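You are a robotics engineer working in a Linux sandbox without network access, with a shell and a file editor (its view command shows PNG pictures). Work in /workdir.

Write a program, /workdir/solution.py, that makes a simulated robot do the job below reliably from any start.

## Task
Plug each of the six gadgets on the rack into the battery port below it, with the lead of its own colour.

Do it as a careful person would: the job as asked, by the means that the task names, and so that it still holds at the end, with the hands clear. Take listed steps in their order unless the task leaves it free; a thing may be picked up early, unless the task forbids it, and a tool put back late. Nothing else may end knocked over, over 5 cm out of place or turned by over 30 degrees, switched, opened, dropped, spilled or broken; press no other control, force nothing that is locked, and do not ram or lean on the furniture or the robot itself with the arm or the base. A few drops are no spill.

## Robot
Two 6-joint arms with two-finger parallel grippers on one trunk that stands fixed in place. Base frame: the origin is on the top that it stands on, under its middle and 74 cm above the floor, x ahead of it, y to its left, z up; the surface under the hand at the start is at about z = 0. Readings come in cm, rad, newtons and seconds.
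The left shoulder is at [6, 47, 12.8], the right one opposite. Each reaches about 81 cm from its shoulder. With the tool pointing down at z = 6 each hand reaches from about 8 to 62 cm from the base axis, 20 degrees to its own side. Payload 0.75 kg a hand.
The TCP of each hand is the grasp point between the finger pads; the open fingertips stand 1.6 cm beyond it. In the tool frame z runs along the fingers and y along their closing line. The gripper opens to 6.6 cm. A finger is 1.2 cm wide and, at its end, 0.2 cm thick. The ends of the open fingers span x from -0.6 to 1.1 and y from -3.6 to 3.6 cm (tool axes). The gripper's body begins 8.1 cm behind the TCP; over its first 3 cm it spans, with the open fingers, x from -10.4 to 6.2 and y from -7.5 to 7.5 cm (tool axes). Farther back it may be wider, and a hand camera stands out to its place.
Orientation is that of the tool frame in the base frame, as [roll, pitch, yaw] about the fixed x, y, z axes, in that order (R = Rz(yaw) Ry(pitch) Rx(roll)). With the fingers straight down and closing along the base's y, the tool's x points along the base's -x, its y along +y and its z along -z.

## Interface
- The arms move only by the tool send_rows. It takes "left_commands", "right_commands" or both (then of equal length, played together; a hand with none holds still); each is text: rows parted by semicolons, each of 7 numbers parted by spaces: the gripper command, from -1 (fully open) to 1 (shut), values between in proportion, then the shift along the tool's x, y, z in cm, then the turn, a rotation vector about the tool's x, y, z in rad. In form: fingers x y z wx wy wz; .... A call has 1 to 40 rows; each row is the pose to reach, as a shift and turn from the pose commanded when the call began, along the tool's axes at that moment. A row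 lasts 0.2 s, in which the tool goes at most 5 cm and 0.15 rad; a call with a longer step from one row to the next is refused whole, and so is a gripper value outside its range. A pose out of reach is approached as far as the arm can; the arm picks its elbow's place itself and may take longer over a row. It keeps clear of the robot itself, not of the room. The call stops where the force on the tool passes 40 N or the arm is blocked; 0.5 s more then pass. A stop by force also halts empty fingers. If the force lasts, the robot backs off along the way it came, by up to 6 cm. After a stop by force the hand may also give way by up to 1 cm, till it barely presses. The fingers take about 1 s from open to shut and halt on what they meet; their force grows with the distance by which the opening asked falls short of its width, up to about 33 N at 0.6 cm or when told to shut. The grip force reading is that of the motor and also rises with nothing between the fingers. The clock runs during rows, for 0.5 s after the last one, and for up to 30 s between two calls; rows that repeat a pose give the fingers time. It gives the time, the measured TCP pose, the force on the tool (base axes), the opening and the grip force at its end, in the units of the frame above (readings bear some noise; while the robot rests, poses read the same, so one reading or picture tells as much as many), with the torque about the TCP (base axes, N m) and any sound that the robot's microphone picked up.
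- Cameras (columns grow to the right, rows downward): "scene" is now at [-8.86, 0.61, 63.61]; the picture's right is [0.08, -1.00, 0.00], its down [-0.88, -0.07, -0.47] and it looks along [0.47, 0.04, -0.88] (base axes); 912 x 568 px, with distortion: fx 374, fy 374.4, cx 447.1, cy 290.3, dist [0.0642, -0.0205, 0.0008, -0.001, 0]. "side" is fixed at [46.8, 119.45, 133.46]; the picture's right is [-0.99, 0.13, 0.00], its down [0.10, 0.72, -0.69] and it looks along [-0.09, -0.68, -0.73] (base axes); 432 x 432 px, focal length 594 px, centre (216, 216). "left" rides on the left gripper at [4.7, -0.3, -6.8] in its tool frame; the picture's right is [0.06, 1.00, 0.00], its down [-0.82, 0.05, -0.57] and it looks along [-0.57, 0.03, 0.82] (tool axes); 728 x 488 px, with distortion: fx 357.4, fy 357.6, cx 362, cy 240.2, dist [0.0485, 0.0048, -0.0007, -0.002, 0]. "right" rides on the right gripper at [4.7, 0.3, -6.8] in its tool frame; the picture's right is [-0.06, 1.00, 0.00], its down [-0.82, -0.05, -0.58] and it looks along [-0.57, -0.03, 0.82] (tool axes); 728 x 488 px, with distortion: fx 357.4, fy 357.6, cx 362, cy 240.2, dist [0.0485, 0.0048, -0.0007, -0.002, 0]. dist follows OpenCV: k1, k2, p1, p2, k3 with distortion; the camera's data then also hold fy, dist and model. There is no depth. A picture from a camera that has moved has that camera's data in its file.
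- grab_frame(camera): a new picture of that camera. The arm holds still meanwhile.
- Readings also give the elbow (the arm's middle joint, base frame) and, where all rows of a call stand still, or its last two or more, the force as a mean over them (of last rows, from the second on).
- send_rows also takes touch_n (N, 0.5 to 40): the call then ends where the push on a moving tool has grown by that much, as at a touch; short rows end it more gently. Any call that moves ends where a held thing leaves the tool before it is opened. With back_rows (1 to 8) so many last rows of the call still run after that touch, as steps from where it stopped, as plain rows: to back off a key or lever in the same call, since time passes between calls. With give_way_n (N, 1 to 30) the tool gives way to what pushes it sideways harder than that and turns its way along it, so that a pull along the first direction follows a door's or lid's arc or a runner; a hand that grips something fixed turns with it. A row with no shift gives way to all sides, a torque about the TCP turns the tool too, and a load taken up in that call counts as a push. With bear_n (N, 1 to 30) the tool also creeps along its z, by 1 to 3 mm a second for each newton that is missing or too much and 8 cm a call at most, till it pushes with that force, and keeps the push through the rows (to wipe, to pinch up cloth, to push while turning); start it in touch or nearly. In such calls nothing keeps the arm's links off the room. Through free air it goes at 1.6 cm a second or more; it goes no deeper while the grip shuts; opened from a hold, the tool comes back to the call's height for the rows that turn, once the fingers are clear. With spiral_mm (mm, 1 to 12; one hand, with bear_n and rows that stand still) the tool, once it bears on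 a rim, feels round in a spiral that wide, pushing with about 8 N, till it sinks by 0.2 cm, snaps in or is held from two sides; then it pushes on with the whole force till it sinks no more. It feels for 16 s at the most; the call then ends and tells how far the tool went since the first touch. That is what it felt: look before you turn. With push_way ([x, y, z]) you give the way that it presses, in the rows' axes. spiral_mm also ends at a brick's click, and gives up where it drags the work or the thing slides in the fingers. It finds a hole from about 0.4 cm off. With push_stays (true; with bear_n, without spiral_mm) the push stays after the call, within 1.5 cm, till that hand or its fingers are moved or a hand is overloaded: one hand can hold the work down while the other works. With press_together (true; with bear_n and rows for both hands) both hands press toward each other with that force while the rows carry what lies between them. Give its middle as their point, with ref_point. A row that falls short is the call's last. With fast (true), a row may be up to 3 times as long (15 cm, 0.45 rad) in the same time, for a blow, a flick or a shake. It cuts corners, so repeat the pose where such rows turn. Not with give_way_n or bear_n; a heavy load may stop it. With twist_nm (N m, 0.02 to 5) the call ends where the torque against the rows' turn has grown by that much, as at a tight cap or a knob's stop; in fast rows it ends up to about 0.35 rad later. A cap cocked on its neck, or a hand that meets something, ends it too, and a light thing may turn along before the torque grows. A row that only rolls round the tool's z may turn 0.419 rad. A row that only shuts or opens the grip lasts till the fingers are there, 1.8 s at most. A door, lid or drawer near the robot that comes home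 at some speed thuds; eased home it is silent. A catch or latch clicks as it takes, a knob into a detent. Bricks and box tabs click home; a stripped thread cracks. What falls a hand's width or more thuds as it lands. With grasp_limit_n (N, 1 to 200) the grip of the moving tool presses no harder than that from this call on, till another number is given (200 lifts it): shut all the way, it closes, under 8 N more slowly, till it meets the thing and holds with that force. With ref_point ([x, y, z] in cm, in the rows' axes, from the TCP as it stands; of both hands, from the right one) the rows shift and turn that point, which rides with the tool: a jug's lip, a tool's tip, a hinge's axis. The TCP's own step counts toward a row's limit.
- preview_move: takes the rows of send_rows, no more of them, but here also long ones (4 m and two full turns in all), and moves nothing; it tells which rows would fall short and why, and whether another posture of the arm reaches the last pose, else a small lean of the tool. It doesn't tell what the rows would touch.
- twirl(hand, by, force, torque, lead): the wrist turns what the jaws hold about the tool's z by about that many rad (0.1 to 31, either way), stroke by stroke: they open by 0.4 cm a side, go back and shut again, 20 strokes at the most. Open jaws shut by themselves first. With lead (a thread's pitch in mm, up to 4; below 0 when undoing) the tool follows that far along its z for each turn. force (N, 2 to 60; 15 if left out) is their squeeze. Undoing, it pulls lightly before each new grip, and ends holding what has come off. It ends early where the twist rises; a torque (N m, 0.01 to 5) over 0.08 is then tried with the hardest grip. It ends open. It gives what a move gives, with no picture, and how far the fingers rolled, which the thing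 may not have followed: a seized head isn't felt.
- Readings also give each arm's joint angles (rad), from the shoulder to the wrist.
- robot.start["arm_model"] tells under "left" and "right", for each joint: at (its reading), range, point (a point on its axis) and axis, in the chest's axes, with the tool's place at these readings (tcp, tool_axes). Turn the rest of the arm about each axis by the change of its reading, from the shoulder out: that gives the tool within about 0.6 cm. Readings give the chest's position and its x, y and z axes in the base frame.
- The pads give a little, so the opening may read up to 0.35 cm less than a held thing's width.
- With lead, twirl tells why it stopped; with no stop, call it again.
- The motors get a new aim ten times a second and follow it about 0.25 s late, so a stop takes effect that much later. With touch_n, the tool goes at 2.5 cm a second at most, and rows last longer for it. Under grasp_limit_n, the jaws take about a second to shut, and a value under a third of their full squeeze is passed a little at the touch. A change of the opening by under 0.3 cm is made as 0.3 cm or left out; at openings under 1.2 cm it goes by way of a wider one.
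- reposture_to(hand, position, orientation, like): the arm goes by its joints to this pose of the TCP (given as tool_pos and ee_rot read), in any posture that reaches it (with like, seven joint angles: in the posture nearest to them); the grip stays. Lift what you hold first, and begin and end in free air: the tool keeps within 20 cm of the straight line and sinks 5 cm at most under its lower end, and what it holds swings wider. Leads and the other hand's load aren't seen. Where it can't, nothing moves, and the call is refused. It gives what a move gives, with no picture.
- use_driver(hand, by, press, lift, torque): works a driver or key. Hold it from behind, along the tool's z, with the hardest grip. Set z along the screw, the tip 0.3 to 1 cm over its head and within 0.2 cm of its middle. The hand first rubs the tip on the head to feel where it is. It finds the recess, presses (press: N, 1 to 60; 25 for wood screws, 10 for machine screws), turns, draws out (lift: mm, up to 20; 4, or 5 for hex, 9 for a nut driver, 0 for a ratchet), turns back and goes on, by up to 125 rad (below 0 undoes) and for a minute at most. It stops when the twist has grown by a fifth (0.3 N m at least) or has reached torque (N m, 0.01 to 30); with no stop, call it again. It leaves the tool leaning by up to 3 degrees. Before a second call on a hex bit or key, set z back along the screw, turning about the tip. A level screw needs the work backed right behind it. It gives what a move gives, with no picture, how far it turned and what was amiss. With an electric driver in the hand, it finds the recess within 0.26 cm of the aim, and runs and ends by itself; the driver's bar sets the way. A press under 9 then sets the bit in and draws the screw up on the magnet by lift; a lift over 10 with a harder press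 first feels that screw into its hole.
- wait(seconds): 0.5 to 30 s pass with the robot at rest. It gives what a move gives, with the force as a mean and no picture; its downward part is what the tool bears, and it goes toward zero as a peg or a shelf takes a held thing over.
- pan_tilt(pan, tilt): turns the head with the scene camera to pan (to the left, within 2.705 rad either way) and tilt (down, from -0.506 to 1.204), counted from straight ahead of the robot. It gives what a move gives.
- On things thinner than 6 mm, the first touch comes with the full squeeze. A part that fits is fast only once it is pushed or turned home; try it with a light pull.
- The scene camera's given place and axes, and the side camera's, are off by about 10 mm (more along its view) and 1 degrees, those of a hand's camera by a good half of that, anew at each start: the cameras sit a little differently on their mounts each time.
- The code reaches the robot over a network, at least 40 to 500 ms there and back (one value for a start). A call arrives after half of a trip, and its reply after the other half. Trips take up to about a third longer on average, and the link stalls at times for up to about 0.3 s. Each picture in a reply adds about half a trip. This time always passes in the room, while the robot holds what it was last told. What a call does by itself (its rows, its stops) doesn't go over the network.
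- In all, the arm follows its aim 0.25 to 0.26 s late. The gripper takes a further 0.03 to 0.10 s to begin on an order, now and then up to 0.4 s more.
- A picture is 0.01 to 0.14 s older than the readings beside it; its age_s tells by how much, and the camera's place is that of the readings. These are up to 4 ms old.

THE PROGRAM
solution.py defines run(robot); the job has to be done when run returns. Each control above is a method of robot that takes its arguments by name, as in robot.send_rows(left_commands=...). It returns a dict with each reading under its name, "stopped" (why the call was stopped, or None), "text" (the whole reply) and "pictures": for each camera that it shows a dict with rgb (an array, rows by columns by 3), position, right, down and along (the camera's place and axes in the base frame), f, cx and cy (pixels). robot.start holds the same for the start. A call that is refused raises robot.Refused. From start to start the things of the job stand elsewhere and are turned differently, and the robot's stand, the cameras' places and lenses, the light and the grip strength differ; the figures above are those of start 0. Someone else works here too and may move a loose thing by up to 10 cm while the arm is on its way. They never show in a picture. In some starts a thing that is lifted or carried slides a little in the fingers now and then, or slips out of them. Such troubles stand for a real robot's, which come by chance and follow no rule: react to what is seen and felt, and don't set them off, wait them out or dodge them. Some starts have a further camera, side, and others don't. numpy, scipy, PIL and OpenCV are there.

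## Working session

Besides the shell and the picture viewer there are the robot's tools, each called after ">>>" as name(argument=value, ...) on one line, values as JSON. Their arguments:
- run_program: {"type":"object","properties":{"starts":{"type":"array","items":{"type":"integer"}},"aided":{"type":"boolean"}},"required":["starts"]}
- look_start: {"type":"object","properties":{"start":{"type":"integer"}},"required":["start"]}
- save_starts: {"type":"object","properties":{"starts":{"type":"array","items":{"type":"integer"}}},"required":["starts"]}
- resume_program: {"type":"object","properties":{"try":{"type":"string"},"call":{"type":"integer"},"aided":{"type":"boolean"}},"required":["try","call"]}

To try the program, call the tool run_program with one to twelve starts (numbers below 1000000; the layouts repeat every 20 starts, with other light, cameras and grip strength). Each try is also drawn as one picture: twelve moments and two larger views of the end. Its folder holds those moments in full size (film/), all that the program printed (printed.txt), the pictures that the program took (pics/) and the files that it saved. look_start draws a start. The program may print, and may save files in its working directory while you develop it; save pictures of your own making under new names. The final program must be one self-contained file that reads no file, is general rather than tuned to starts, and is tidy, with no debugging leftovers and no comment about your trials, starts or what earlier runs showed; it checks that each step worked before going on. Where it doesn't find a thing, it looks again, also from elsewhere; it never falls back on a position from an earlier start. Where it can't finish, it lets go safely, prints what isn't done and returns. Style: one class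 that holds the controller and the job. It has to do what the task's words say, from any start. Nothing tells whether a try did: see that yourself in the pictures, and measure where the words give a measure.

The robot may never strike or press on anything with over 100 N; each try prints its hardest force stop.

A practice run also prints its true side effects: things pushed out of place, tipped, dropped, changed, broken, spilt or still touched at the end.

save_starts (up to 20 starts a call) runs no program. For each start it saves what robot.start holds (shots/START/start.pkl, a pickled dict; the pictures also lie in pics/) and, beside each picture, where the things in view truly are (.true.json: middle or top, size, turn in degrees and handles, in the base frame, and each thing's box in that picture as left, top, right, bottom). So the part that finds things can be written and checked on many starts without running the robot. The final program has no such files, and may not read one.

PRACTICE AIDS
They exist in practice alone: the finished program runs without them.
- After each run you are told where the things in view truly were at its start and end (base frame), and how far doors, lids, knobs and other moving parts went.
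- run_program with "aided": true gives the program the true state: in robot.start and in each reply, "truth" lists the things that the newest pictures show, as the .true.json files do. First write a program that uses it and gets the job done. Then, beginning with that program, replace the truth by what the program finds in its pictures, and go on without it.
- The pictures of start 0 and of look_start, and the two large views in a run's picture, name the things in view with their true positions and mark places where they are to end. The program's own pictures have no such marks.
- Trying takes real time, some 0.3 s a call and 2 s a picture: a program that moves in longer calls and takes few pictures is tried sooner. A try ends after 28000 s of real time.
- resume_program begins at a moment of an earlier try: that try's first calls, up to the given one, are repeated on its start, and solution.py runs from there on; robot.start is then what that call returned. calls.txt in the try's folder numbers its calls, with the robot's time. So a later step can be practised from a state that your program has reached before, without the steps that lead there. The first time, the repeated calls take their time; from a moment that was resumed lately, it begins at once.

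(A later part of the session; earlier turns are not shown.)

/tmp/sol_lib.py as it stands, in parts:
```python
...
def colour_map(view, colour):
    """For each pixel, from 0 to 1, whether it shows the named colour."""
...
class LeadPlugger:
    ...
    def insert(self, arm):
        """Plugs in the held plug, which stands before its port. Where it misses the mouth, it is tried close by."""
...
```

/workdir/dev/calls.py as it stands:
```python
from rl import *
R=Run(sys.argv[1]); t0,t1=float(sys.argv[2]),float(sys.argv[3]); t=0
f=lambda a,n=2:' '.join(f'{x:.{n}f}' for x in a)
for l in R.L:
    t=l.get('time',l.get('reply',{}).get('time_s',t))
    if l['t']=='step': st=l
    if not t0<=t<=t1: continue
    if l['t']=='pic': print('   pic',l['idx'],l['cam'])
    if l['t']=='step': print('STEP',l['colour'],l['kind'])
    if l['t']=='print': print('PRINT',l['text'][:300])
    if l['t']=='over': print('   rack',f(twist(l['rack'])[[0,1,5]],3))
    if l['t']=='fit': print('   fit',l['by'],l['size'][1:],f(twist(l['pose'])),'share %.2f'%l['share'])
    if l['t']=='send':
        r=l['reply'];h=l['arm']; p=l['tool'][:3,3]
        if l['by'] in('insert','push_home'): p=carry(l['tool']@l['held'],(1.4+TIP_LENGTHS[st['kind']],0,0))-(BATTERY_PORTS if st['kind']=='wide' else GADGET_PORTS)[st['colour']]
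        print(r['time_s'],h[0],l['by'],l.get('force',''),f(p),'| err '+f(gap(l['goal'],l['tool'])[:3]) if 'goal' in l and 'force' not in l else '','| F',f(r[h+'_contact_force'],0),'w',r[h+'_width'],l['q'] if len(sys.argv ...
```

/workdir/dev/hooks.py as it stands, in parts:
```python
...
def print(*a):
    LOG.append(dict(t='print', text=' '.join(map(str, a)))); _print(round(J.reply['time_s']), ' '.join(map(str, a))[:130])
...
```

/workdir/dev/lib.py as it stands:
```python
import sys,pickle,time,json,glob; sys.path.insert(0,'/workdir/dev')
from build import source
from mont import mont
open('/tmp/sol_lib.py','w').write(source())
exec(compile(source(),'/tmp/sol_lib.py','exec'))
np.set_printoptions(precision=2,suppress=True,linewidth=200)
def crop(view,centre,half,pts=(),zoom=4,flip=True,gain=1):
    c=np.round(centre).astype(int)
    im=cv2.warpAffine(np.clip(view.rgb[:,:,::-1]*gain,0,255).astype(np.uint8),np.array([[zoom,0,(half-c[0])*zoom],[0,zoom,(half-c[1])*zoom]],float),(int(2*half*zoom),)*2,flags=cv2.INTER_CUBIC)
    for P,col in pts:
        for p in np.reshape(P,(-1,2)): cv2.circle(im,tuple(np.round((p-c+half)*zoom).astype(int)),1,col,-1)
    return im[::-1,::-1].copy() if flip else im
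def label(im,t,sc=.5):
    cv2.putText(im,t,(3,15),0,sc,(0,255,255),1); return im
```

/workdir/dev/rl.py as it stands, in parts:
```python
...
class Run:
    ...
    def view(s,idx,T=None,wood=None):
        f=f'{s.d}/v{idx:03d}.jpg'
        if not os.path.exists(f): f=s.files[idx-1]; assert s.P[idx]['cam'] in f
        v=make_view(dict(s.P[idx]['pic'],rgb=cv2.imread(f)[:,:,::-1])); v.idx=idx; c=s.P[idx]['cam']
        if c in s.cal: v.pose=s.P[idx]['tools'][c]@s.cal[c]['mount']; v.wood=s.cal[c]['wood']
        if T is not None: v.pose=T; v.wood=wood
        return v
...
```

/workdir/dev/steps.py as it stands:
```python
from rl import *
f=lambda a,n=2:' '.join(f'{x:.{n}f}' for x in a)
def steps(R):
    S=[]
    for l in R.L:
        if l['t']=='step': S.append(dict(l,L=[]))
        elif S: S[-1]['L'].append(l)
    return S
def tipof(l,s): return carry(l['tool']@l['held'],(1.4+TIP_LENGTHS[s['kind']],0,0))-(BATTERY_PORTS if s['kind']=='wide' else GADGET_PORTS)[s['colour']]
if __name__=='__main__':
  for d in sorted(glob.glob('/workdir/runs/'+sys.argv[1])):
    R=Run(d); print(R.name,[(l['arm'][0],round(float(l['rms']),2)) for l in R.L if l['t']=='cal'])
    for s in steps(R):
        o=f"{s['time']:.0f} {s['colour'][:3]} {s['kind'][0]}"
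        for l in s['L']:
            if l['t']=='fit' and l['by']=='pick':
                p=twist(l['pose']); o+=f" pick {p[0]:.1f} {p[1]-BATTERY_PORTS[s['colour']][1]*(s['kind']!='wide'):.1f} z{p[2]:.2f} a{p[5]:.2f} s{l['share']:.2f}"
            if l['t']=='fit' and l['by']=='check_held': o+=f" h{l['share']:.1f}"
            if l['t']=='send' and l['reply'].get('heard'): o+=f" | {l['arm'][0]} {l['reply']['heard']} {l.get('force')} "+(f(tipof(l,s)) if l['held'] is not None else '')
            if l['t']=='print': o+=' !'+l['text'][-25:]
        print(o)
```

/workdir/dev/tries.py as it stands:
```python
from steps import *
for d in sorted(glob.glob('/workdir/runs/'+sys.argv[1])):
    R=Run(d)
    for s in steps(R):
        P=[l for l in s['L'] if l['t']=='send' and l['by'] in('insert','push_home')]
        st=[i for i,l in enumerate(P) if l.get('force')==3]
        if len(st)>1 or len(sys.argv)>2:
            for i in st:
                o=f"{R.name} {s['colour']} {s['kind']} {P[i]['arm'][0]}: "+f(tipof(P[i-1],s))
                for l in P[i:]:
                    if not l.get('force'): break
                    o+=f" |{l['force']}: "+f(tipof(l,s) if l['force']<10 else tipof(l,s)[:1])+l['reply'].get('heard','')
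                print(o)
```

View /workdir/runs/014_start26/film.png

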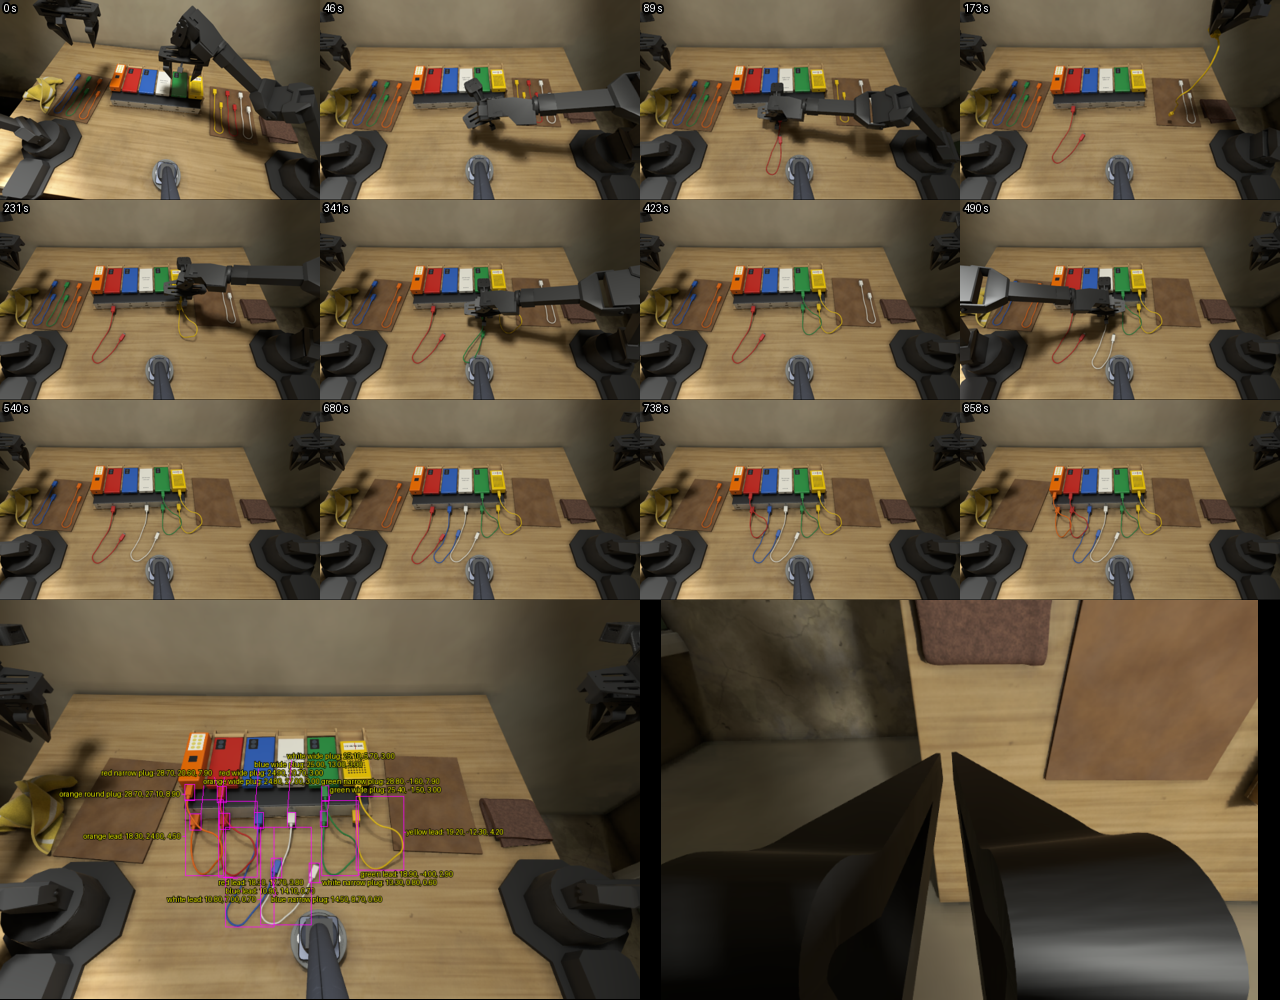

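```bash
cd /workdir && cat > /tmp/a.py <<'E'
import sys; sys.path.insert(0,'/workdir/dev')
from rl import *
R=Run('014_start26'); v=R.view(68); print(v.wood, R.cal['right']['wood'])
m=colour_map(v,'white')
v2=R.view(66)
cv2.imwrite('/tmp/a.png',np.vstack([np.hstack([w.rgb[:,:,::-1],np.dstack([colour_map(w,'white')*255]*3)]) for w in (v,v2)]))
E
python3 /tmp/a.py; python3 dev/calls.py '014_start26' 590 692
```

```text
[0.18 0.36] [0.17 0.35]
591.4 l push_home 18 0.39 0.10 0.02  | F -23 4 1 w 1.6   
595.6 r hold_rack  1.86 -12.96 9.17 | err 0.08 -0.03 0.23 | F 1 1 2 w 0.38  snap 
597.2 r hold_rack  1.82 -12.77 7.69 | err 0.04 0.16 0.26 | F 0 -0 6 w 0.38   
600.2 r hold_rack -9 1.21 -12.69 7.69  | F 4 -5 19 w 0.26   
602.6 l push_home 21 0.78 0.09 0.02  | F -25 -2 -4 w 1.6   
605.4 l push_home 24 0.79 0.04 0.03  | F 0 -2 1 w 1.6   stopped in row 9 (left hand): the arm was blocked; the commanded pose 
608.4 r hold_rack -9 0.13 -12.50 7.67  | F 7 -1 16 w 0.48   
612.5 l push_home 27 0.80 0.03 0.02  | F 2 -2 -0 w 1.6   stopped in row 16 (left hand): the arm was blocked; the commanded pose
613.6 l push_home 0 0.80 0.04 0.03  | F -1 -1 -4 w 1.6   
615.6 l insert  0.44 0.27 0.29 | err 2.99 0.22 0.29 | F 22 -18 -18 w 1.6   
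   pic 79 left
   fit check_held (1.7, 1.2) -1.84 4.56 3.12 -0.01 0.09 0.01 share 0.94
617.9 l set_on  -1.98 4.53 4.56 | err 1.52 0.22 -0.07 | F 14 -15 -12 w 1.6   
619.0 l set_on  -1.99 4.52 4.56 | err 1.01 0.21 -0.07 | F 18 -18 -14 w 1.6   
620.2 l set_on  -2.03 4.52 4.73 | err 0.62 0.29 0.09 | F 15 -9 -16 w 1.6   
621.2 l set_on  -2.03 4.49 4.70 | err 0.31 0.33 0.09 | F 4 7 4 w 1.6   
622.4 l set_on  -2.06 4.47 4.66 | err 0.94 0.40 0.08 | F 8 1 6 w 1.6   
623.5 l set_on  -2.06 4.46 4.66 | err 0.59 0.47 0.10 | F 3 11 5 w 1.6   
624.8 l set_on  -2.06 4.37 4.56 | err 0.29 0.45 0.02 | F -3 19 11 w 1.6   
625.9 l set_on  -2.08 4.40 4.55 | err 0.92 0.52 -0.02 | F 4 4 4 w 1.6   
627.1 l set_on  -2.07 4.38 4.54 | err 0.58 0.55 -0.06 | F 1 15 4 w 1.6   
628.2 l set_on  -2.07 4.36 4.54 | err 0.28 0.57 -0.08 | F -2 21 6 w 1.6   
629.4 l set_on  -2.06 4.37 4.55 | err 0.93 0.63 -0.10 | F 6 7 0 w 1.6   
630.5 l set_on  -2.07 4.38 4.54 | err 0.58 0.68 -0.14 | F -1 18 7 w 1.6   
631.7 l set_on  -2.04 4.35 4.55 | err 0.30 0.70 -0.16 | F -8 29 9 w 1.6   
634.6 l push_home 3 0.32 0.16 0.03  | F -6 -1 3 w 1.6   
637.0 l push_home 8 0.33 0.17 0.03  | F -12 5 0 w 1.6   
639.4 l push_home 12 0.42 0.21 0.02  | F -16 2 2 w 1.6   
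641.7 l push_home 15 0.46 0.23 -0.00  | F -20 2 1 w 1.6   
644.1 l push_home 18 0.47 0.24 -0.00  | F -23 2 2 w 1.6   
647.1 r hold_rack -9 -3.46 -12.35 5.84  | F -2 -5 0 w 0.38   
649.5 l push_home 21 0.51 0.24 0.02  | F -28 6 -2 w 1.6   
652.5 r hold_rack -9 -6.89 -12.37 3.93  | F 3 7 -1 w 0.38   
655.4 l push_home 24 0.48 0.18 0.02  | F 2 -4 -2 w 1.6   stopped in row 10 (left hand): the arm was blocked; the commanded pose
658.4 r hold_rack -9 -10.33 -12.36 2.38  | F 2 4 0 w 0.38   
662.5 l push_home 27 0.49 0.18 0.02  | F 2 -4 -2 w 1.6   stopped in row 16 (left hand): the arm was blocked; the commanded pose
663.7 l push_home 0 0.49 0.19 0.03  | F -0 -0 -6 w 1.6   
665.7 l insert  0.24 0.42 0.26 | err 2.81 0.37 0.08 | F 22 -20 -20 w 1.6   
PRINT blue wide plug: it found no way there; nothing moved
666.9 r let_go 0 -10.36 -12.34 2.44  | F 0 1 -4 w 0.38   
669.1 r let_go  -9.92 -13.49 16.72 | err 0.16 -0.04 0.77 | F -0 1 -4 w 0.38   
670.2 l let_go  -4.99 4.00 5.34  | F 2 -6 -2 w 2.82   
672.2 l let_go  -8.48 4.14 15.86 | err 0.01 0.01 0.45 | F 1 -1 -4 w 2.82   
STEP blue wide
675.2 l park  4.41 39.46 24.18 | err -0.17 -0.09 0.08 | F -5 -1 -4 w 2.82   
679.2 r park  1.43 -55.66 23.98 | err -0.04 -0.09 -0.15 | F -4 0 -4 w 0.38   
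   pic 80 scene
   rack 28.553 7.931 0.026
685.3 l hover  -13.65 -0.10 12.64 | err -0.16 -0.10 -0.01 | F 0 -1 3 w 6.59   
   pic 81 left
   fit hover (1.7, 1.2) -12.02 0.16 0.26 0.05 0.00 -0.28 share 0.66
   fit hover (1.4, 1.2) -12.09 0.24 0.52 0.00 -0.00 -0.30 share 0.97
   fit hover (1.7, 1.2) -4.51 4.21 0.58 -0.00 0.01 -3.06 share 0.31
   fit hover (1.4, 1.2) -4.23 4.39 0.59 -0.00 0.01 -3.07 share 0.35
   fit hover (1.7, 1.2) -15.67 0.57 0.60 0.00 -0.00 2.85 share 0.26
   fit hover (1.4, 1.2) -14.90 0.60 0.56 -0.01 -0.04 2.88 share 0.51
   fit hover (1.7, 1.2) -11.79 4.45 0.60 0.00 -0.00 -0.20 share 0.28
   fit hover (1.4, 1.2) -11.74 4.59 0.60 0.00 0.00 -0.20 share 0.32
687.4 l hover  -4.99 5.05 12.65 | err 0.10 0.05 -0.00 | F -0 -1 2 w 6.59   
   pic 82 left
   fit hover (1.7, 1.2) -3.38 4.73 0.60 0.00 0.00 3.07 share 0.31
   fit hover (1.4, 1.2) -3.17 4.62 0.56 0.00 -0.01 3.06 share 0.31
   fit hover (1.7, 1.2) -7.81 5.01 0.60 0.00 0.01 3.08 share 0.33
   fit hover (1.4, 1.2) -7.81 4.86 0.60 0.00 0.01 3.08 share 0.37
689.5 l hover  -16.57 1.62 13.00 | err 0.12 0.02 0.35 | F 1 -2 3 w 6.59   
   pic 83 left
   fit hover (1.7, 1.2) -11.86 0.27 0.23 0.06 -0.00 -0.23 share 0.70
   fit hover (1.4, 1.2) -12.04 0.26 0.56 0.01 0.00 -0.28 share 0.94
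   fit hover (1.7, 1.2) -16.49 0.87 0.60 0.00 -0.01 2.85 share 0.32
   fit hover (1.4, 1.2) -14.74 0.59 0.59 -0.01 -0.03 2.87 share 0.50
   fit hover (1.7, 1.2) -2.53 5.48 0.62 -0.00 -0.00 3.14 share 0.31
   fit hover (1.4, 1.2) -2.47 5.33 0.63 -0.00 -0.00 3.14 share 0.35
   fit hover (1.7, 1.2) -10.66 5.84 0.69 -0.01 -0.01 2.89 share 0.38
   fit hover (1.4, 1.2) -10.66 5.70 0.64 -0.01 -0.00 2.90 share 0.43
PRINT blue wide plug: it is not to be seen
691.0 l let_go  -16.07 1.61 16.11 | err -0.08 -0.01 0.16 | F 0 -1 -4 w 6.59   
STEP blue wide[ WARN:0@0.354] global loadsave.cpp:1063 imwrite_ Unsupported depth image for selected encoder is fallbacked to CV_8U.
```

View /tmp/a.png

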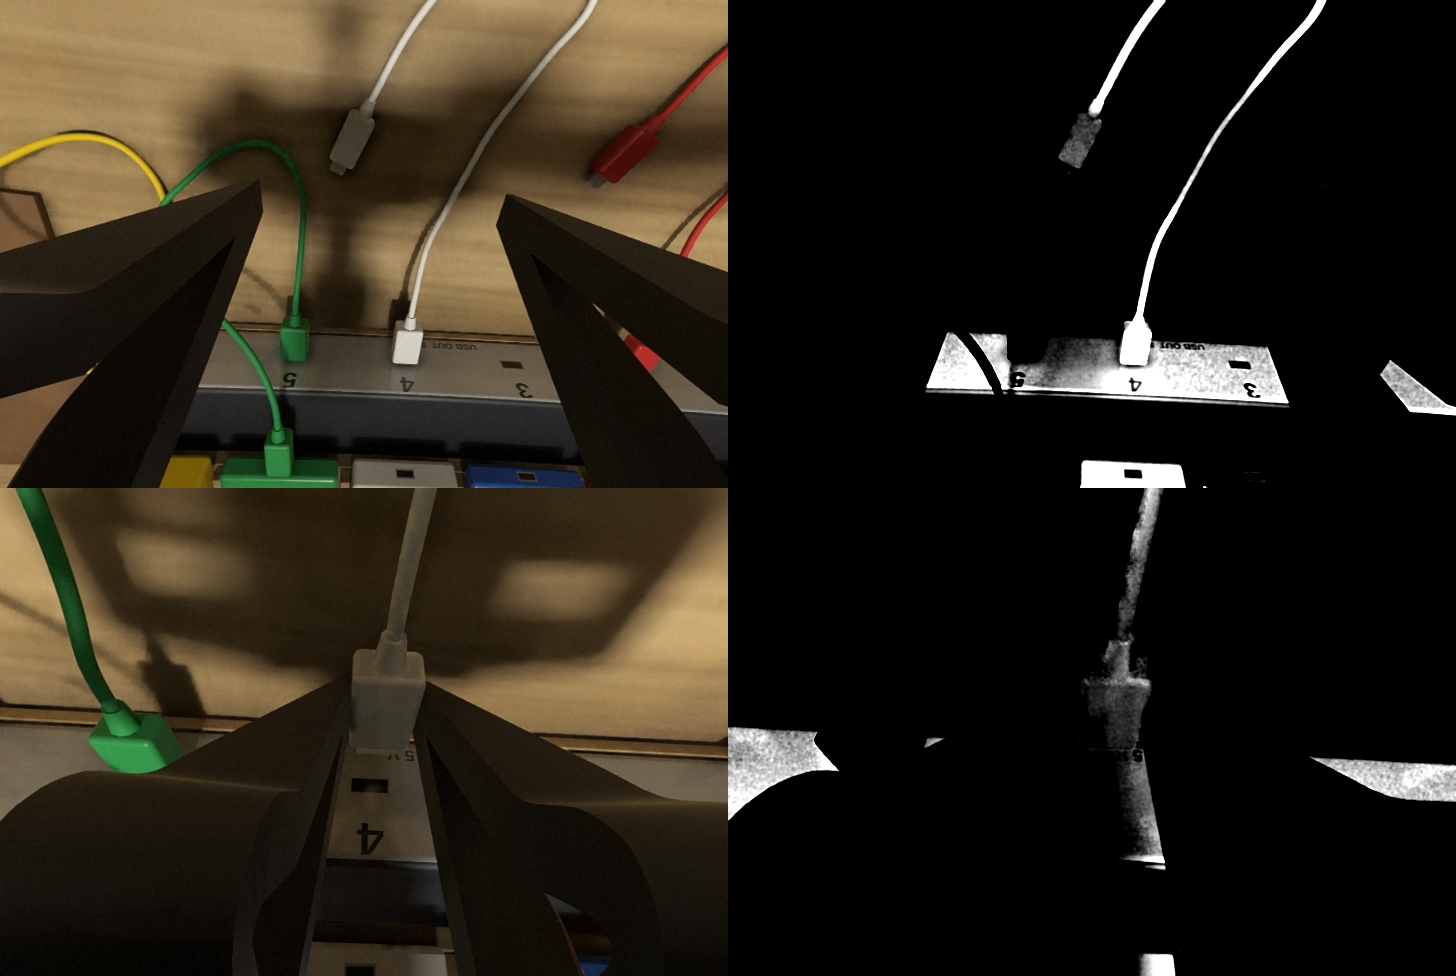

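```bash
cd /workdir && python3 dev/steps.py '014_start2' | cut -c1-220; python3 dev/tries.py '014*' | cut -c1-200; python3 dev/calls.py '014_start2' 1270 1290
```

```text
014_2 [('l', 0.57), ('r', 0.45)]
57 yel w pick 8.2 -28.1 z1.21 a-0.14 s0.98 h0.9 h1.0 | r snap 18 0.83 0.01 0.12
128 yel r pick -13.3 -4.0 z0.73 a-0.46 s0.97 h0.9 h0.9 | r snap 15 1.04 -0.05 0.16
181 gre w pick 14.2 37.1 z1.26 a-0.02 s0.95 h1.0 pick -6.1 7.1 z0.54 a-0.07 s0.91 h1.0 h1.0 | l snap None  | r pop None -2.46 0.07 0.15 h1.0 h0.9 | r snap 15 0.77 0.02 -0.08
342 gre n pick -12.1 -3.7 z0.45 a-0.16 s0.95 h0.9 h0.9 | r snap 21 0.71 -0.10 -0.05
402 whi w pick 6.5 -40.2 z1.26 a-0.14 s0.99 h0.9 h0.9 | r snap 18 0.87 0.05 0.09
463 whi n pick -12.8 -3.5 z0.58 a-0.31 s0.97 h0.9 h0.9 | r snap 12 0.65 -0.03 0.19
499 blu w pick 14.1 43.3 z1.27 a-0.00 s0.97 h0.9 pick -6.6 6.9 z0.61 a-0.05 s0.88 h0.9 h1.0 h1.0 h1.0 h0.9 h0.9 h1.0 !e plug: it does not go in
687 blu w pick -5.5 4.3 z0.57 a-0.27 s0.84 h1.0 h1.0 h0.9 h0.9 h0.9 h0.9 h0.9 !e plug: it does not go in
836 blu w pick -6.0 4.3 z0.68 a-0.28 s0.85 h0.9 h0.9 h0.9 h1.0 h0.9 h0.9 h0.9 !e plug: it does not go in
990 red w pick 6.9 -34.1 z1.32 a-0.15 s0.96 h0.9 pick -6.2 12.1 z0.62 a-0.19 s0.84 h1.0 h1.0 h0.9 h0.9 h1.0 h1.0 h1.0 !e plug: it does not go in
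1284 red w !hed as far as the arm can
1286 red w !hed as far as the arm can
1287 ora w !hed as far as the arm can
1288 ora w !hed as far as the arm can
1288 ora w !hed as far as the arm can !hed as far as the arm can !de plug, blue narrow plug
014_2 green wide r: 0.79 -0.03 -0.09 |3: 0.16 -0.03 -0.02 |8: 0.22 -0.00 -0.02 |12: 0.48 |15: 0.73 |18: 0.92 |21: 0.92 |24: 0.93 |27: 0.93
014_2 green wide r: -2.46 0.07 0.15 |3: 0.02 0.02 0.21 |8: 0.00 0.03 0.23 |12: -0.01 |15: -0.00
014_2 green wide r: -2.58 0.11 0.29 |3: 0.19 0.01 -0.10 |8: 0.33 0.03 -0.11 |12: 0.48 |15: 0.77snap
014_2 blue wide r: -2.83 -0.35 0.00 |3: -0.19 -0.16 -0.08 |8: -0.10 -0.08 -0.08 |12: -0.07 |15: 0.10
014_2 blue wide r: -2.71 -0.02 0.03 |3: -0.17 -0.12 0.07 |8: -0.10 -0.10 0.09 |12: -0.02 |15: 0.03
014_2 blue wide r: -2.73 -0.12 0.20 |3: -0.15 -0.01 -0.25 |8: -0.03 -0.05 -0.26 |12: 0.06 |15: 0.10
014_2 blue wide r: -2.84 -0.02 -0.28 |3: -0.32 0.28 -0.15 |8: -0.35 0.27 -0.14 |12: -0.36 |15: -0.36
014_2 blue wide r: -2.80 0.22 -0.05 |3: -0.33 -0.55 -0.13 |8: -0.33 -0.52 -0.13 |12: -0.34 |15: -0.34
014_2 blue wide r: -2.63 -0.13 0.14 |3: 0.10 0.11 -0.08 |8: 0.14 0.13 -0.08 |12: 0.15 |15: 0.31
014_2 blue wide r: -2.55 0.08 0.08 |3: 0.03 0.14 0.10 |8: 0.12 0.18 0.08 |12: 0.23 |15: 0.30
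014_2 blue wide r: -2.52 0.24 0.35 |3: 0.03 0.19 -0.25 |8: 0.13 0.18 -0.26 |12: 0.23 |15: 0.31
014_2 blue wide r: -2.70 0.15 -0.18 |3: -0.12 0.53 -0.11 |8: -0.11 0.59 -0.16 |12: -0.11 |15: -0.11
014_2 blue wide r: -2.64 0.35 -0.02 |3: -0.13 -0.18 -0.05 |8: -0.13 -0.15 -0.03 |12: -0.14 |15: -0.11
014_2 blue wide r: -2.55 -0.27 0.05 |3: -0.04 0.26 -0.16 |8: 0.18 0.19 -0.14 |12: 0.29 |15: 0.32
014_2 blue wide r: -2.46 0.06 0.10 |3: 0.01 0.17 0.06 |8: 0.16 0.19 0.06 |12: 0.22 |15: 0.25
014_2 blue wide r: -2.61 0.18 0.19 |3: 0.04 0.16 -0.29 |8: 0.16 0.20 -0.28 |12: 0.23 |15: 0.27
014_2 blue wide r: -2.60 0.08 -0.17 |3: -0.13 0.53 -0.23 |8: -0.13 0.56 -0.23 |12: -0.13 |15: -0.13
014_2 blue wide r: -2.60 0.40 0.06 |3: -0.07 0.06 -0.17 |8: 0.07 0.12 -0.15 |12: 0.07 |15: 0.21
014_2 red wide l: -10.05 -2.57 -0.68 |3: 0.04 0.11 -0.05 |8: 0.21 0.13 -0.07 |12: 0.30 |15: 0.33
014_2 red wide l: -2.90 -0.28 0.07 |3: -0.00 0.07 0.10 |8: 0.21 0.13 0.10 |12: 0.30 |15: 0.31
014_2 red wide l: -2.84 -0.22 0.22 |3: -0.18 0.09 -0.37 |8: -0.19 0.08 -0.36 |12: -0.19 |15: -0.20
014_2 red wide l: -10.08 -2.25 -0.77 |3: -5.85 -1.87 -0.30 |8: -3.62 -2.00 -0.68 |12: -1.50 |15: -0.16
014_2 red wide l: -10.11 -1.96 -0.70 |3: -5.81 -2.46 -0.35 |8: -3.43 -2.62 -0.15 |12: -1.53 |15: -0.14
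014_21 green narrow r: 0.67 -0.15 -0.05 |3: 0.12 -0.03 0.06 |8: 0.12 -0.07 0.01 |12: 0.12 |15: 0.13
014_21 green narrow r: -2.58 -0.05 -0.06 |3: 0.11 -0.09 0.25 |8: 0.10 -0.12 0.14 |12: 0.10 |15: 0.10
014_21 green narrow r: -2.60 0.05 0.13 |3: 0.18 -0.01 -0.21 |8: 0.35 -0.04 -0.07 |12: 0.70snap
014_26 blue wide l: 0.24 0.42 0.26 |3: 0.00 0.10 0.02 |8: 0.12 0.09 0.02 |12: 0.27 |15: 0.37 |18: 0.39 |21: 0.78 |24: 0.79 |27: 0.80
014_26 blue wide l: 0.44 0.27 0.29 |3: 0.32 0.16 0.03 |8: 0.33 0.17 0.03 |12: 0.42 |15: 0.46 |18: 0.47 |21: 0.51 |24: 0.48 |27: 0.49
014_31 green wide r: -0.14 0.04 -0.09 |3: -0.17 0.10 -0.14 |8: 0.01 0.12 -0.08 |12: 0.15 |15: 0.22 |18: 0.64 |21: 0.66 |24: 0.67 |27: 0.65
014_31 green wide r: -0.06 -0.02 0.25 |3: -0.15 0.12 0.13 |8: -0.15 0.13 0.13 |12: -0.03 |15: -0.02
014_31 green wide r: -0.33 -0.03 0.22 |3: -0.38 0.15 -0.31 |8: -0.36 0.15 -0.31 |12: -0.34 |15: -0.29
014_31 green wide r: -0.99 0.00 -0.09 |3: -0.77 0.18 -0.28 |8: -0.61 0.18 -0.27 |12: -0.50 |15: -0.48
014_31 green wide r: -2.86 0.39 -0.09 |3: -0.76 0.04 -0.20 |8: -0.66 0.08 -0.21 |12: -0.60 |15: -0.13snap
014_37 green narrow r: 0.62 -0.13 -0.02 |3: 0.12 -0.09 0.01 |8: 0.12 -0.10 0.01 |12: 0.11 |15: 0.11
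014_37 green narrow r: -2.58 -0.01 0.01 |3: 0.09 -0.17 0.14 |8: 0.09 -0.19 0.13 |12: 0.09 |15: 0.10
014_37 green narrow r: -2.55 0.00 0.28 |3: 0.12 -0.06 -0.17 |8: 0.25 -0.06 -0.06 |12: 0.37 |15: 0.66snap
014_37 red wide l: 0.63 0.04 0.11 |3: 0.00 0.07 -0.12 |8: 0.11 0.13 -0.12 |12: 0.34 |15: 0.34
014_37 red wide l: 0.26 0.13 0.13 |3: 0.05 0.06 0.06 |8: 0.05 0.08 0.04 |12: 0.12 |15: 0.62snap
014_39 yellow wide r: 0.92 -0.07 0.00 |3: 0.14 0.05 -0.04 |8: 0.18 0.06 0.00 |12: 0.24 |15: 0.25
014_39 yellow wide r: -2.53 0.12 -0.04 |3: 0.17 0.06 0.14 |8: 0.22 0.07 0.14 |12: 0.22 |15: 0.25
014_39 yellow wide r: -2.48 -0.03 0.28 |3: 0.13 0.01 -0.21 |8: 0.22 0.02 -0.20 |12: 0.22 |15: 0.67 |18: 0.93snap
014_39 green narrow r: 0.68 -0.13 -0.18 |3: 0.20 -0.00 0.04 |8: 0.20 0.03 -0.04 |12: 0.20 |15: 0.20
014_39 green narrow r: -2.41 0.01 -0.11 |3: 0.14 -0.03 0.05 |8: 0.14 -0.00 0.05 |12: 0.16 |15: 0.16
014_39 green narrow r: -2.43 -0.15 0.22 |3: 0.26 -0.05 -0.32 |8: 0.40 -0.01 -0.30 |12: 0.70snap
014_39 blue narrow r: 0.82 -0.03 -0.05 |3: 0.17 0.05 0.16 |8: 0.22 0.04 0.12 |12: 0.21 |15: 0.22
014_39 blue narrow r: -2.47 0.03 0.00 |3: 0.23 -0.09 0.28 |8: 0.23 -0.00 0.25 |12: 0.27 |15: 0.27
014_39 blue narrow r: -2.56 -0.07 0.02 |3: 0.26 -0.03 -0.23 |8: 0.43 0.08 -0.10 |12: 0.45 |15: 0.83snap
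1272.2 l push_home 15 -0.14 -0.98 -0.84  | F 2 -8 -2 w 1.6   
1274.8 l push_home 0 -7.70 -3.60 -1.27  | F 1 -3 -1 w 1.6   
1277.9 l insert  -10.05 -2.57 -0.68 | err -7.37 -2.10 -0.49 | F 2 -13 -1 w 1.6   
   pic 112 left
   fit check_held (1.7, 1.2) -12.33 9.59 2.43 0.00 0.05 -0.11 share 0.96
PRINT red wide plug: it does not go in
1280.6 l put_down  -13.92 7.35 2.22 | err -7.79 -1.98 -0.05 | F 0 -1 5 w 1.6   
1281.8 l let_go  -13.86 7.50 2.02  | F -1 6 6 w 2.74   
1284.5 l let_go  -26.19 7.49 15.11 | err -7.33 -0.57 0.05 | F 1 -1 -4 w 2.77   
STEP red wide
1285.8 l park  -31.97 9.55 18.50  | F -3 -15 4 w 2.77   
PRINT red wide plug: left hand out of reach, approached as far as the arm can
STEP red wide
1286.7 l park  -31.97 9.65 18.48  | F -2 -15 3 w 2.77   
PRINT red wide plug: left hand out of reach, approached as far as the arm can
STEP orange wide
1287.7 l park  -31.97 9.65 18.48  | F -3 -15 4 w 2.77   
PRINT orange wide plug: left hand out of reach, approached as far as the arm can
STEP orange wide
1288.5 l park  -31.97 9.65 18.48  | F -2 -15 3 w 2.77   
PRINT orange wide plug: left hand out of reach, approached as far as the arm can
STEP orange wide
1289.5 l park  -31.97 9.65 18.48  | F -4 -15 3 w 2.77   
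PRINT orange wide plug: left hand out of reach, approached as far as the arm can
```

```bash
cd /workdir && python3 dev/calls.py '014_start37' 428 485; for s in 2 21 31 37 39; do python3 dev/calls.py "014_start$s" 0 2000 | grep -E "hold_rack|let_go 0" | head -14 | cut -c1-110; echo; done
```

```text
429.7 l hold_rack -9 1.27 13.81 7.71  | F 9 0 21 w 0.32   
432.0 r push_home 21 0.78 -0.12 0.18  | F -28 -7 -4 w 1.57   
435.1 r push_home 24 0.79 -0.05 0.22  | F -0 -1 3 w 1.57   stopped in row 10 (right hand): the arm was blocked; the commanded pos
438.3 l hold_rack -9 -2.68 13.05 5.98  | F 0 0 2 w 0.36   
442.2 r push_home 27 0.81 -0.05 0.23  | F 2 1 0 w 1.57   stopped in row 15 (right hand): the arm was blocked; the commanded pos
443.4 r push_home 0 0.82 -0.06 0.24  | F 0 -0 -8 w 1.57   
445.4 r insert  -0.01 -0.72 0.36 | err 2.54 -0.69 0.27 | F 24 20 -15 w 1.6   
   pic 55 right
   fit check_held (1.7, 1.2) -2.34 -3.74 3.12 0.01 0.09 0.01 share 0.86
447.8 r set_on  -2.66 -3.65 4.67 | err 1.01 -0.60 -0.20 | F 12 10 -10 w 1.6   
449.0 r set_on  -2.66 -3.63 4.67 | err 0.51 -0.58 -0.20 | F 8 -2 -11 w 1.6   
450.2 r set_on  -2.58 -3.53 4.77 | err 0.24 -0.71 -0.17 | F -0 -12 1 w 1.57   
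451.4 r set_on  -2.58 -3.51 4.74 | err -0.06 -0.90 -0.24 | F -12 -23 8 w 1.6   
452.8 r set_on  -2.57 -3.50 4.75 | err 0.61 -1.09 -0.29 | F -7 -20 -3 w 1.6   
454.2 r set_on  -2.57 -3.48 4.73 | err 0.26 -1.26 -0.36 | F -17 -35 7 w 1.6   
455.0 r set_on  -2.63 -3.53 4.71  | F 1 1 1 w 1.6   stopped in row 2 (right hand): the force on the tool passed its limit 
PRINT white wide plug: stopped in row 2 (right hand): the force on the tool passed its limit at 40 N (the readings are from after the stop); the commanded pose is now the measured one
456.2 l let_go 0 -2.64 13.09 6.07  | F 2 -1 -3 w 0.36   
458.0 l let_go  -3.30 14.83 16.77 | err 0.19 -0.13 0.99 | F 1 -2 -4 w 0.36   
459.8 r put_down  -3.70 -4.17 4.52 | err 2.58 -0.51 1.96 | F 10 -0 13 w 1.6   
461.0 r let_go  -6.05 -3.14 3.32  | F -1 -0 2 w 2.79   
463.2 r let_go  -10.40 -3.13 16.00 | err 0.00 0.23 0.77 | F 0 1 -3 w 2.79   
STEP white wide
466.2 l park  -2.35 56.31 24.77 | err 0.08 0.10 0.38 | F -4 1 -4 w 0.36   
469.9 r park  -8.00 -40.51 24.21 | err -0.10 -0.21 0.02 | F -4 0 -4 w 2.79   
   pic 56 scene
   rack 36.351 -8.522 0.083
475.6 r hover  -12.86 -4.57 12.77 | err 0.03 0.23 0.12 | F 1 0 3 w 6.59   
   pic 57 right
   fit hover (1.7, 1.2) -11.22 -4.88 0.17 0.04 -0.01 -0.30 share 0.71
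   fit hover (1.4, 1.2) -11.35 -4.90 0.66 -0.02 0.00 -0.38 share 0.98
   fit hover (1.7, 1.2) -5.09 -2.69 0.58 0.00 -0.01 3.01 share 0.33
   fit hover (1.4, 1.2) -3.80 -2.60 0.60 -0.00 -0.00 -3.14 share 0.00
   fit hover (1.7, 1.2) -15.03 -4.18 0.60 0.00 -0.00 2.75 share 0.30
   fit hover (1.4, 1.2) -14.80 -4.00 0.60 0.00 0.00 2.79 share 0.00
   fit hover (1.7, 1.2) -18.54 -2.51 0.60 0.00 -0.00 2.61 share 0.24
   fit hover (1.4, 1.2) -18.47 -2.38 0.60 0.00 -0.00 2.61 share 0.27
479.1 r park  -7.85 -38.81 24.17 | err 0.01 -0.09 -0.02 | F -5 0 -4 w 6.59   
481.5 l hover  -17.68 60.04 18.71  | F -3 -2 -3 w 6.59   stopped in row 9 (left hand): the arm was blocked (arm near the robot'
PRINT white wide plug: stopped in row 9 (left hand): the arm was blocked (arm near the robot's body); the commanded pose is now the measured one
STEP white wide
483.5 l park  1.79 57.53 24.96 | err 0.32 0.02 0.57 | F -4 1 -2 w 6.59   
103.4 l hold_rack  1.51 -0.00 9.13 | err -0.08 -0.14 0.13 | F -6 11 -1 w 0.27   
105.3 l hold_rack  1.70 0.10 7.70 | err 0.12 -0.03 0.19 | F -1 1 4 w 0.27   
108.7 l hold_rack -9 1.43 0.07 7.69  | F 11 1 20 w 0.34   
119.1 l let_go 0 1.23 -0.01 7.70  | F 2 -4 -1 w 0.27   
158.9 l hold_rack  1.47 0.01 9.11 | err -0.12 -0.13 0.11 | F -6 12 -0 w 0.27   
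160.6 l hold_rack  1.68 0.03 7.74 | err 0.09 -0.10 0.24 | F 1 -1 3 w 0.27   
164.1 l hold_rack -9 1.20 0.00 7.70  | F 9 2 23 w 0.38   
172.1 l let_go 0 1.06 -0.04 7.72  | F -4 6 -1 w 0.27   
275.5 l hold_rack  1.51 7.12 9.11 | err -0.28 -0.01 0.17 | F -6 11 -2 w 0.34  snap 
277.2 l hold_rack  1.85 6.95 7.68 | err 0.07 -0.18 0.24 | F 2 -6 11 w 0.34   
280.4 l hold_rack -9 1.59 6.92 7.66  | F 12 -5 25 w 0.46   
333.0 l let_go 0 1.43 6.80 7.70  | F 2 -5 1 w 0.34   
379.9 l hold_rack  1.76 6.76 9.40 | err -0.02 -0.37 0.46 | F -1 -0 3 w 0.34   
381.6 l hold_rack  1.83 7.01 7.69 | err 0.05 -0.12 0.25 | F 2 -5 10 w 0.34   

192.5 l hold_rack  1.67 -0.21 8.96 | err -0.12 0.11 0.02 | F 1 -0 2 w 0.37   
194.1 l hold_rack  1.84 -0.42 7.69 | err 0.05 -0.09 0.25 | F 0 0 9 w 0.37   
197.1 l hold_rack -9 1.48 -0.47 7.68  | F 10 -2 23 w 0.43   
203.2 l let_go 0 1.46 -0.53 7.68  | F -0 1 0 w 0.35   
240.0 l hold_rack  1.66 -0.30 9.08 | err -0.13 0.03 0.15 | F 1 -2 4 w 0.37   
241.6 l hold_rack  1.81 -0.46 7.71 | err 0.02 -0.13 0.27 | F 0 0 9 w 0.35   
244.5 l hold_rack -9 1.47 -0.54 7.68  | F 9 1 21 w 0.45   
250.6 l let_go 0 1.41 -0.58 7.67  | F 1 -1 1 w 0.35   
355.2 l hold_rack  1.86 7.06 9.06 | err 0.08 -0.07 0.12 | F 1 -2 4 w 0.37   
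356.9 l hold_rack  1.83 7.03 7.69 | err 0.05 -0.09 0.26 | F 0 -0 8 w 0.37   
359.6 l hold_rack -9 1.56 7.02 7.68  | F 8 0 22 w 0.45   
366.1 l let_go 0 1.51 7.00 7.67  | F 1 -1 -1 w 0.35   
727.3 r hold_rack  1.77 1.61 8.99 | err -0.01 -0.01 0.05 | F -4 -8 -1 w 0.35   
728.9 r hold_rack  1.86 1.87 7.70 | err 0.08 0.24 0.27 | F -0 0 5 w 0.35   

104.7 l hold_rack  1.51 -0.54 9.40 | err -0.27 -0.21 0.46 | F -2 4 1 w 0.35   
106.3 l hold_rack  1.72 -0.37 7.61 | err -0.06 -0.05 0.17 | F -1 4 6 w 0.35   
109.5 l hold_rack -9 1.24 -0.40 7.62  | F 8 2 21 w 0.48   
120.3 l let_go 0 1.20 -0.44 7.62  | F -2 6 -2 w 0.35   
162.4 l hold_rack  1.75 -0.26 8.78 | err -0.04 0.06 -0.16 | F -4 8 -1 w 0.35   
163.8 l hold_rack  1.84 -0.47 7.61 | err 0.06 -0.15 0.17 | F -0 -0 3 w 0.35   
166.8 l hold_rack -9 1.36 -0.58 7.61  | F 7 5 20 w 0.45   
172.6 l let_go 0 1.18 -0.69 7.63  | F -2 2 -1 w 0.35   
272.7 l hold_rack  1.43 6.95 8.98 | err -0.35 -0.18 0.04 | F -0 0 2 w 0.38  snap 
274.4 l hold_rack  1.78 7.05 7.62 | err -0.00 -0.07 0.18 | F -3 4 5 w 0.38   
277.6 l hold_rack -9 1.27 7.02 7.62  | F 8 2 19 w 0.51   
383.2 l let_go 0 1.08 6.88 7.73  | F 0 -1 -4 w 0.38   
723.7 r hold_rack  1.73 -5.66 9.06 | err -0.05 0.01 0.12 | F 1 1 2 w 0.38   
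725.3 r hold_rack  1.81 -5.54 7.66 | err 0.02 0.14 0.23 | F 0 -0 8 w 0.38   

101.0 l hold_rack  1.55 -0.16 9.21 | err -0.12 -0.06 0.22 | F -5 9 -1 w 0.25   
102.6 l hold_rack  1.77 -0.21 7.74 | err 0.09 -0.11 0.25 | F 1 -4 10 w 0.25   
105.8 l hold_rack -9 1.11 -0.42 7.79  | F 7 5 21 w 0.21   
116.3 l let_go 0 0.87 -0.49 7.94  | F -3 5 -2 w 0.25   
154.3 l hold_rack  1.46 -0.20 9.18 | err -0.21 -0.10 0.19 | F -4 9 1 w 0.25   
155.9 l hold_rack  1.62 -0.46 7.75 | err -0.06 -0.36 0.26 | F 1 -3 10 w 0.25   
159.3 l hold_rack -9 0.99 -0.62 7.80  | F 10 -1 24 w 0.21   
172.1 l let_go 0 0.94 -0.69 7.99  | F -3 4 -3 w 0.25   
275.6 l hold_rack  1.62 6.95 9.08 | err -0.17 -0.18 0.15 | F -3 4 1 w 0.36   
277.2 l hold_rack  1.80 7.06 7.71 | err 0.01 -0.07 0.27 | F -1 1 5 w 0.38   
280.4 l hold_rack -9 1.05 6.81 7.74  | F 7 1 22 w 0.29   
286.6 l let_go 0 1.01 6.83 7.85  | F -3 5 -2 w 0.36   
425.1 l hold_rack  1.63 14.17 9.12 | err -0.15 0.05 0.18 | F 0 -1 3 w 0.36   
426.7 l hold_rack  1.77 13.97 7.70 | err -0.01 -0.15 0.27 | F -5 6 10 w 0.38   

99.0 l hold_rack  1.54 -0.31 9.12 | err -0.24 0.01 0.18 | F -6 11 -1 w 0.3   
100.6 l hold_rack  1.85 -0.38 7.65 | err 0.06 -0.06 0.21 | F -1 1 9 w 0.3   
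103.8 l hold_rack -9 1.48 -0.42 7.69  | F 9 0 22 w 0.35   
150.9 l let_go 0 1.47 -0.50 7.68  | F 3 -7 0 w 0.3   
188.4 l hold_rack  1.72 -0.93 9.46 | err -0.07 -0.61 0.52 | F 1 -2 3 w 0.3   
190.2 l hold_rack  1.84 -0.47 7.67 | err 0.06 -0.14 0.23 | F 1 -3 6 w 0.3   
193.3 l hold_rack -9 1.64 -0.49 7.72  | F 7 6 20 w 0.19   
204.0 l let_go 0 1.57 -0.56 7.70  | F 5 -10 1 w 0.3   
303.9 l hold_rack  1.72 6.99 9.14 | err -0.07 -0.13 0.21 | F 1 -2 4 w 0.38   
305.4 l hold_rack  1.81 7.08 7.67 | err 0.02 -0.05 0.24 | F 1 -3 13 w 0.38   
308.6 l hold_rack -9 1.64 7.06 7.68  | F 13 -5 20 w 0.27   
314.7 l let_go 0 1.59 7.05 7.66  | F 2 -3 -1 w 0.38   
451.9 l hold_rack  1.54 13.99 9.05 | err -0.24 -0.14 0.12 | F -0 -1 2 w 0.38   
453.5 l hold_rack  1.75 13.90 7.64 | err -0.03 -0.22 0.20 | F 0 -0 11 w 0.38   
```

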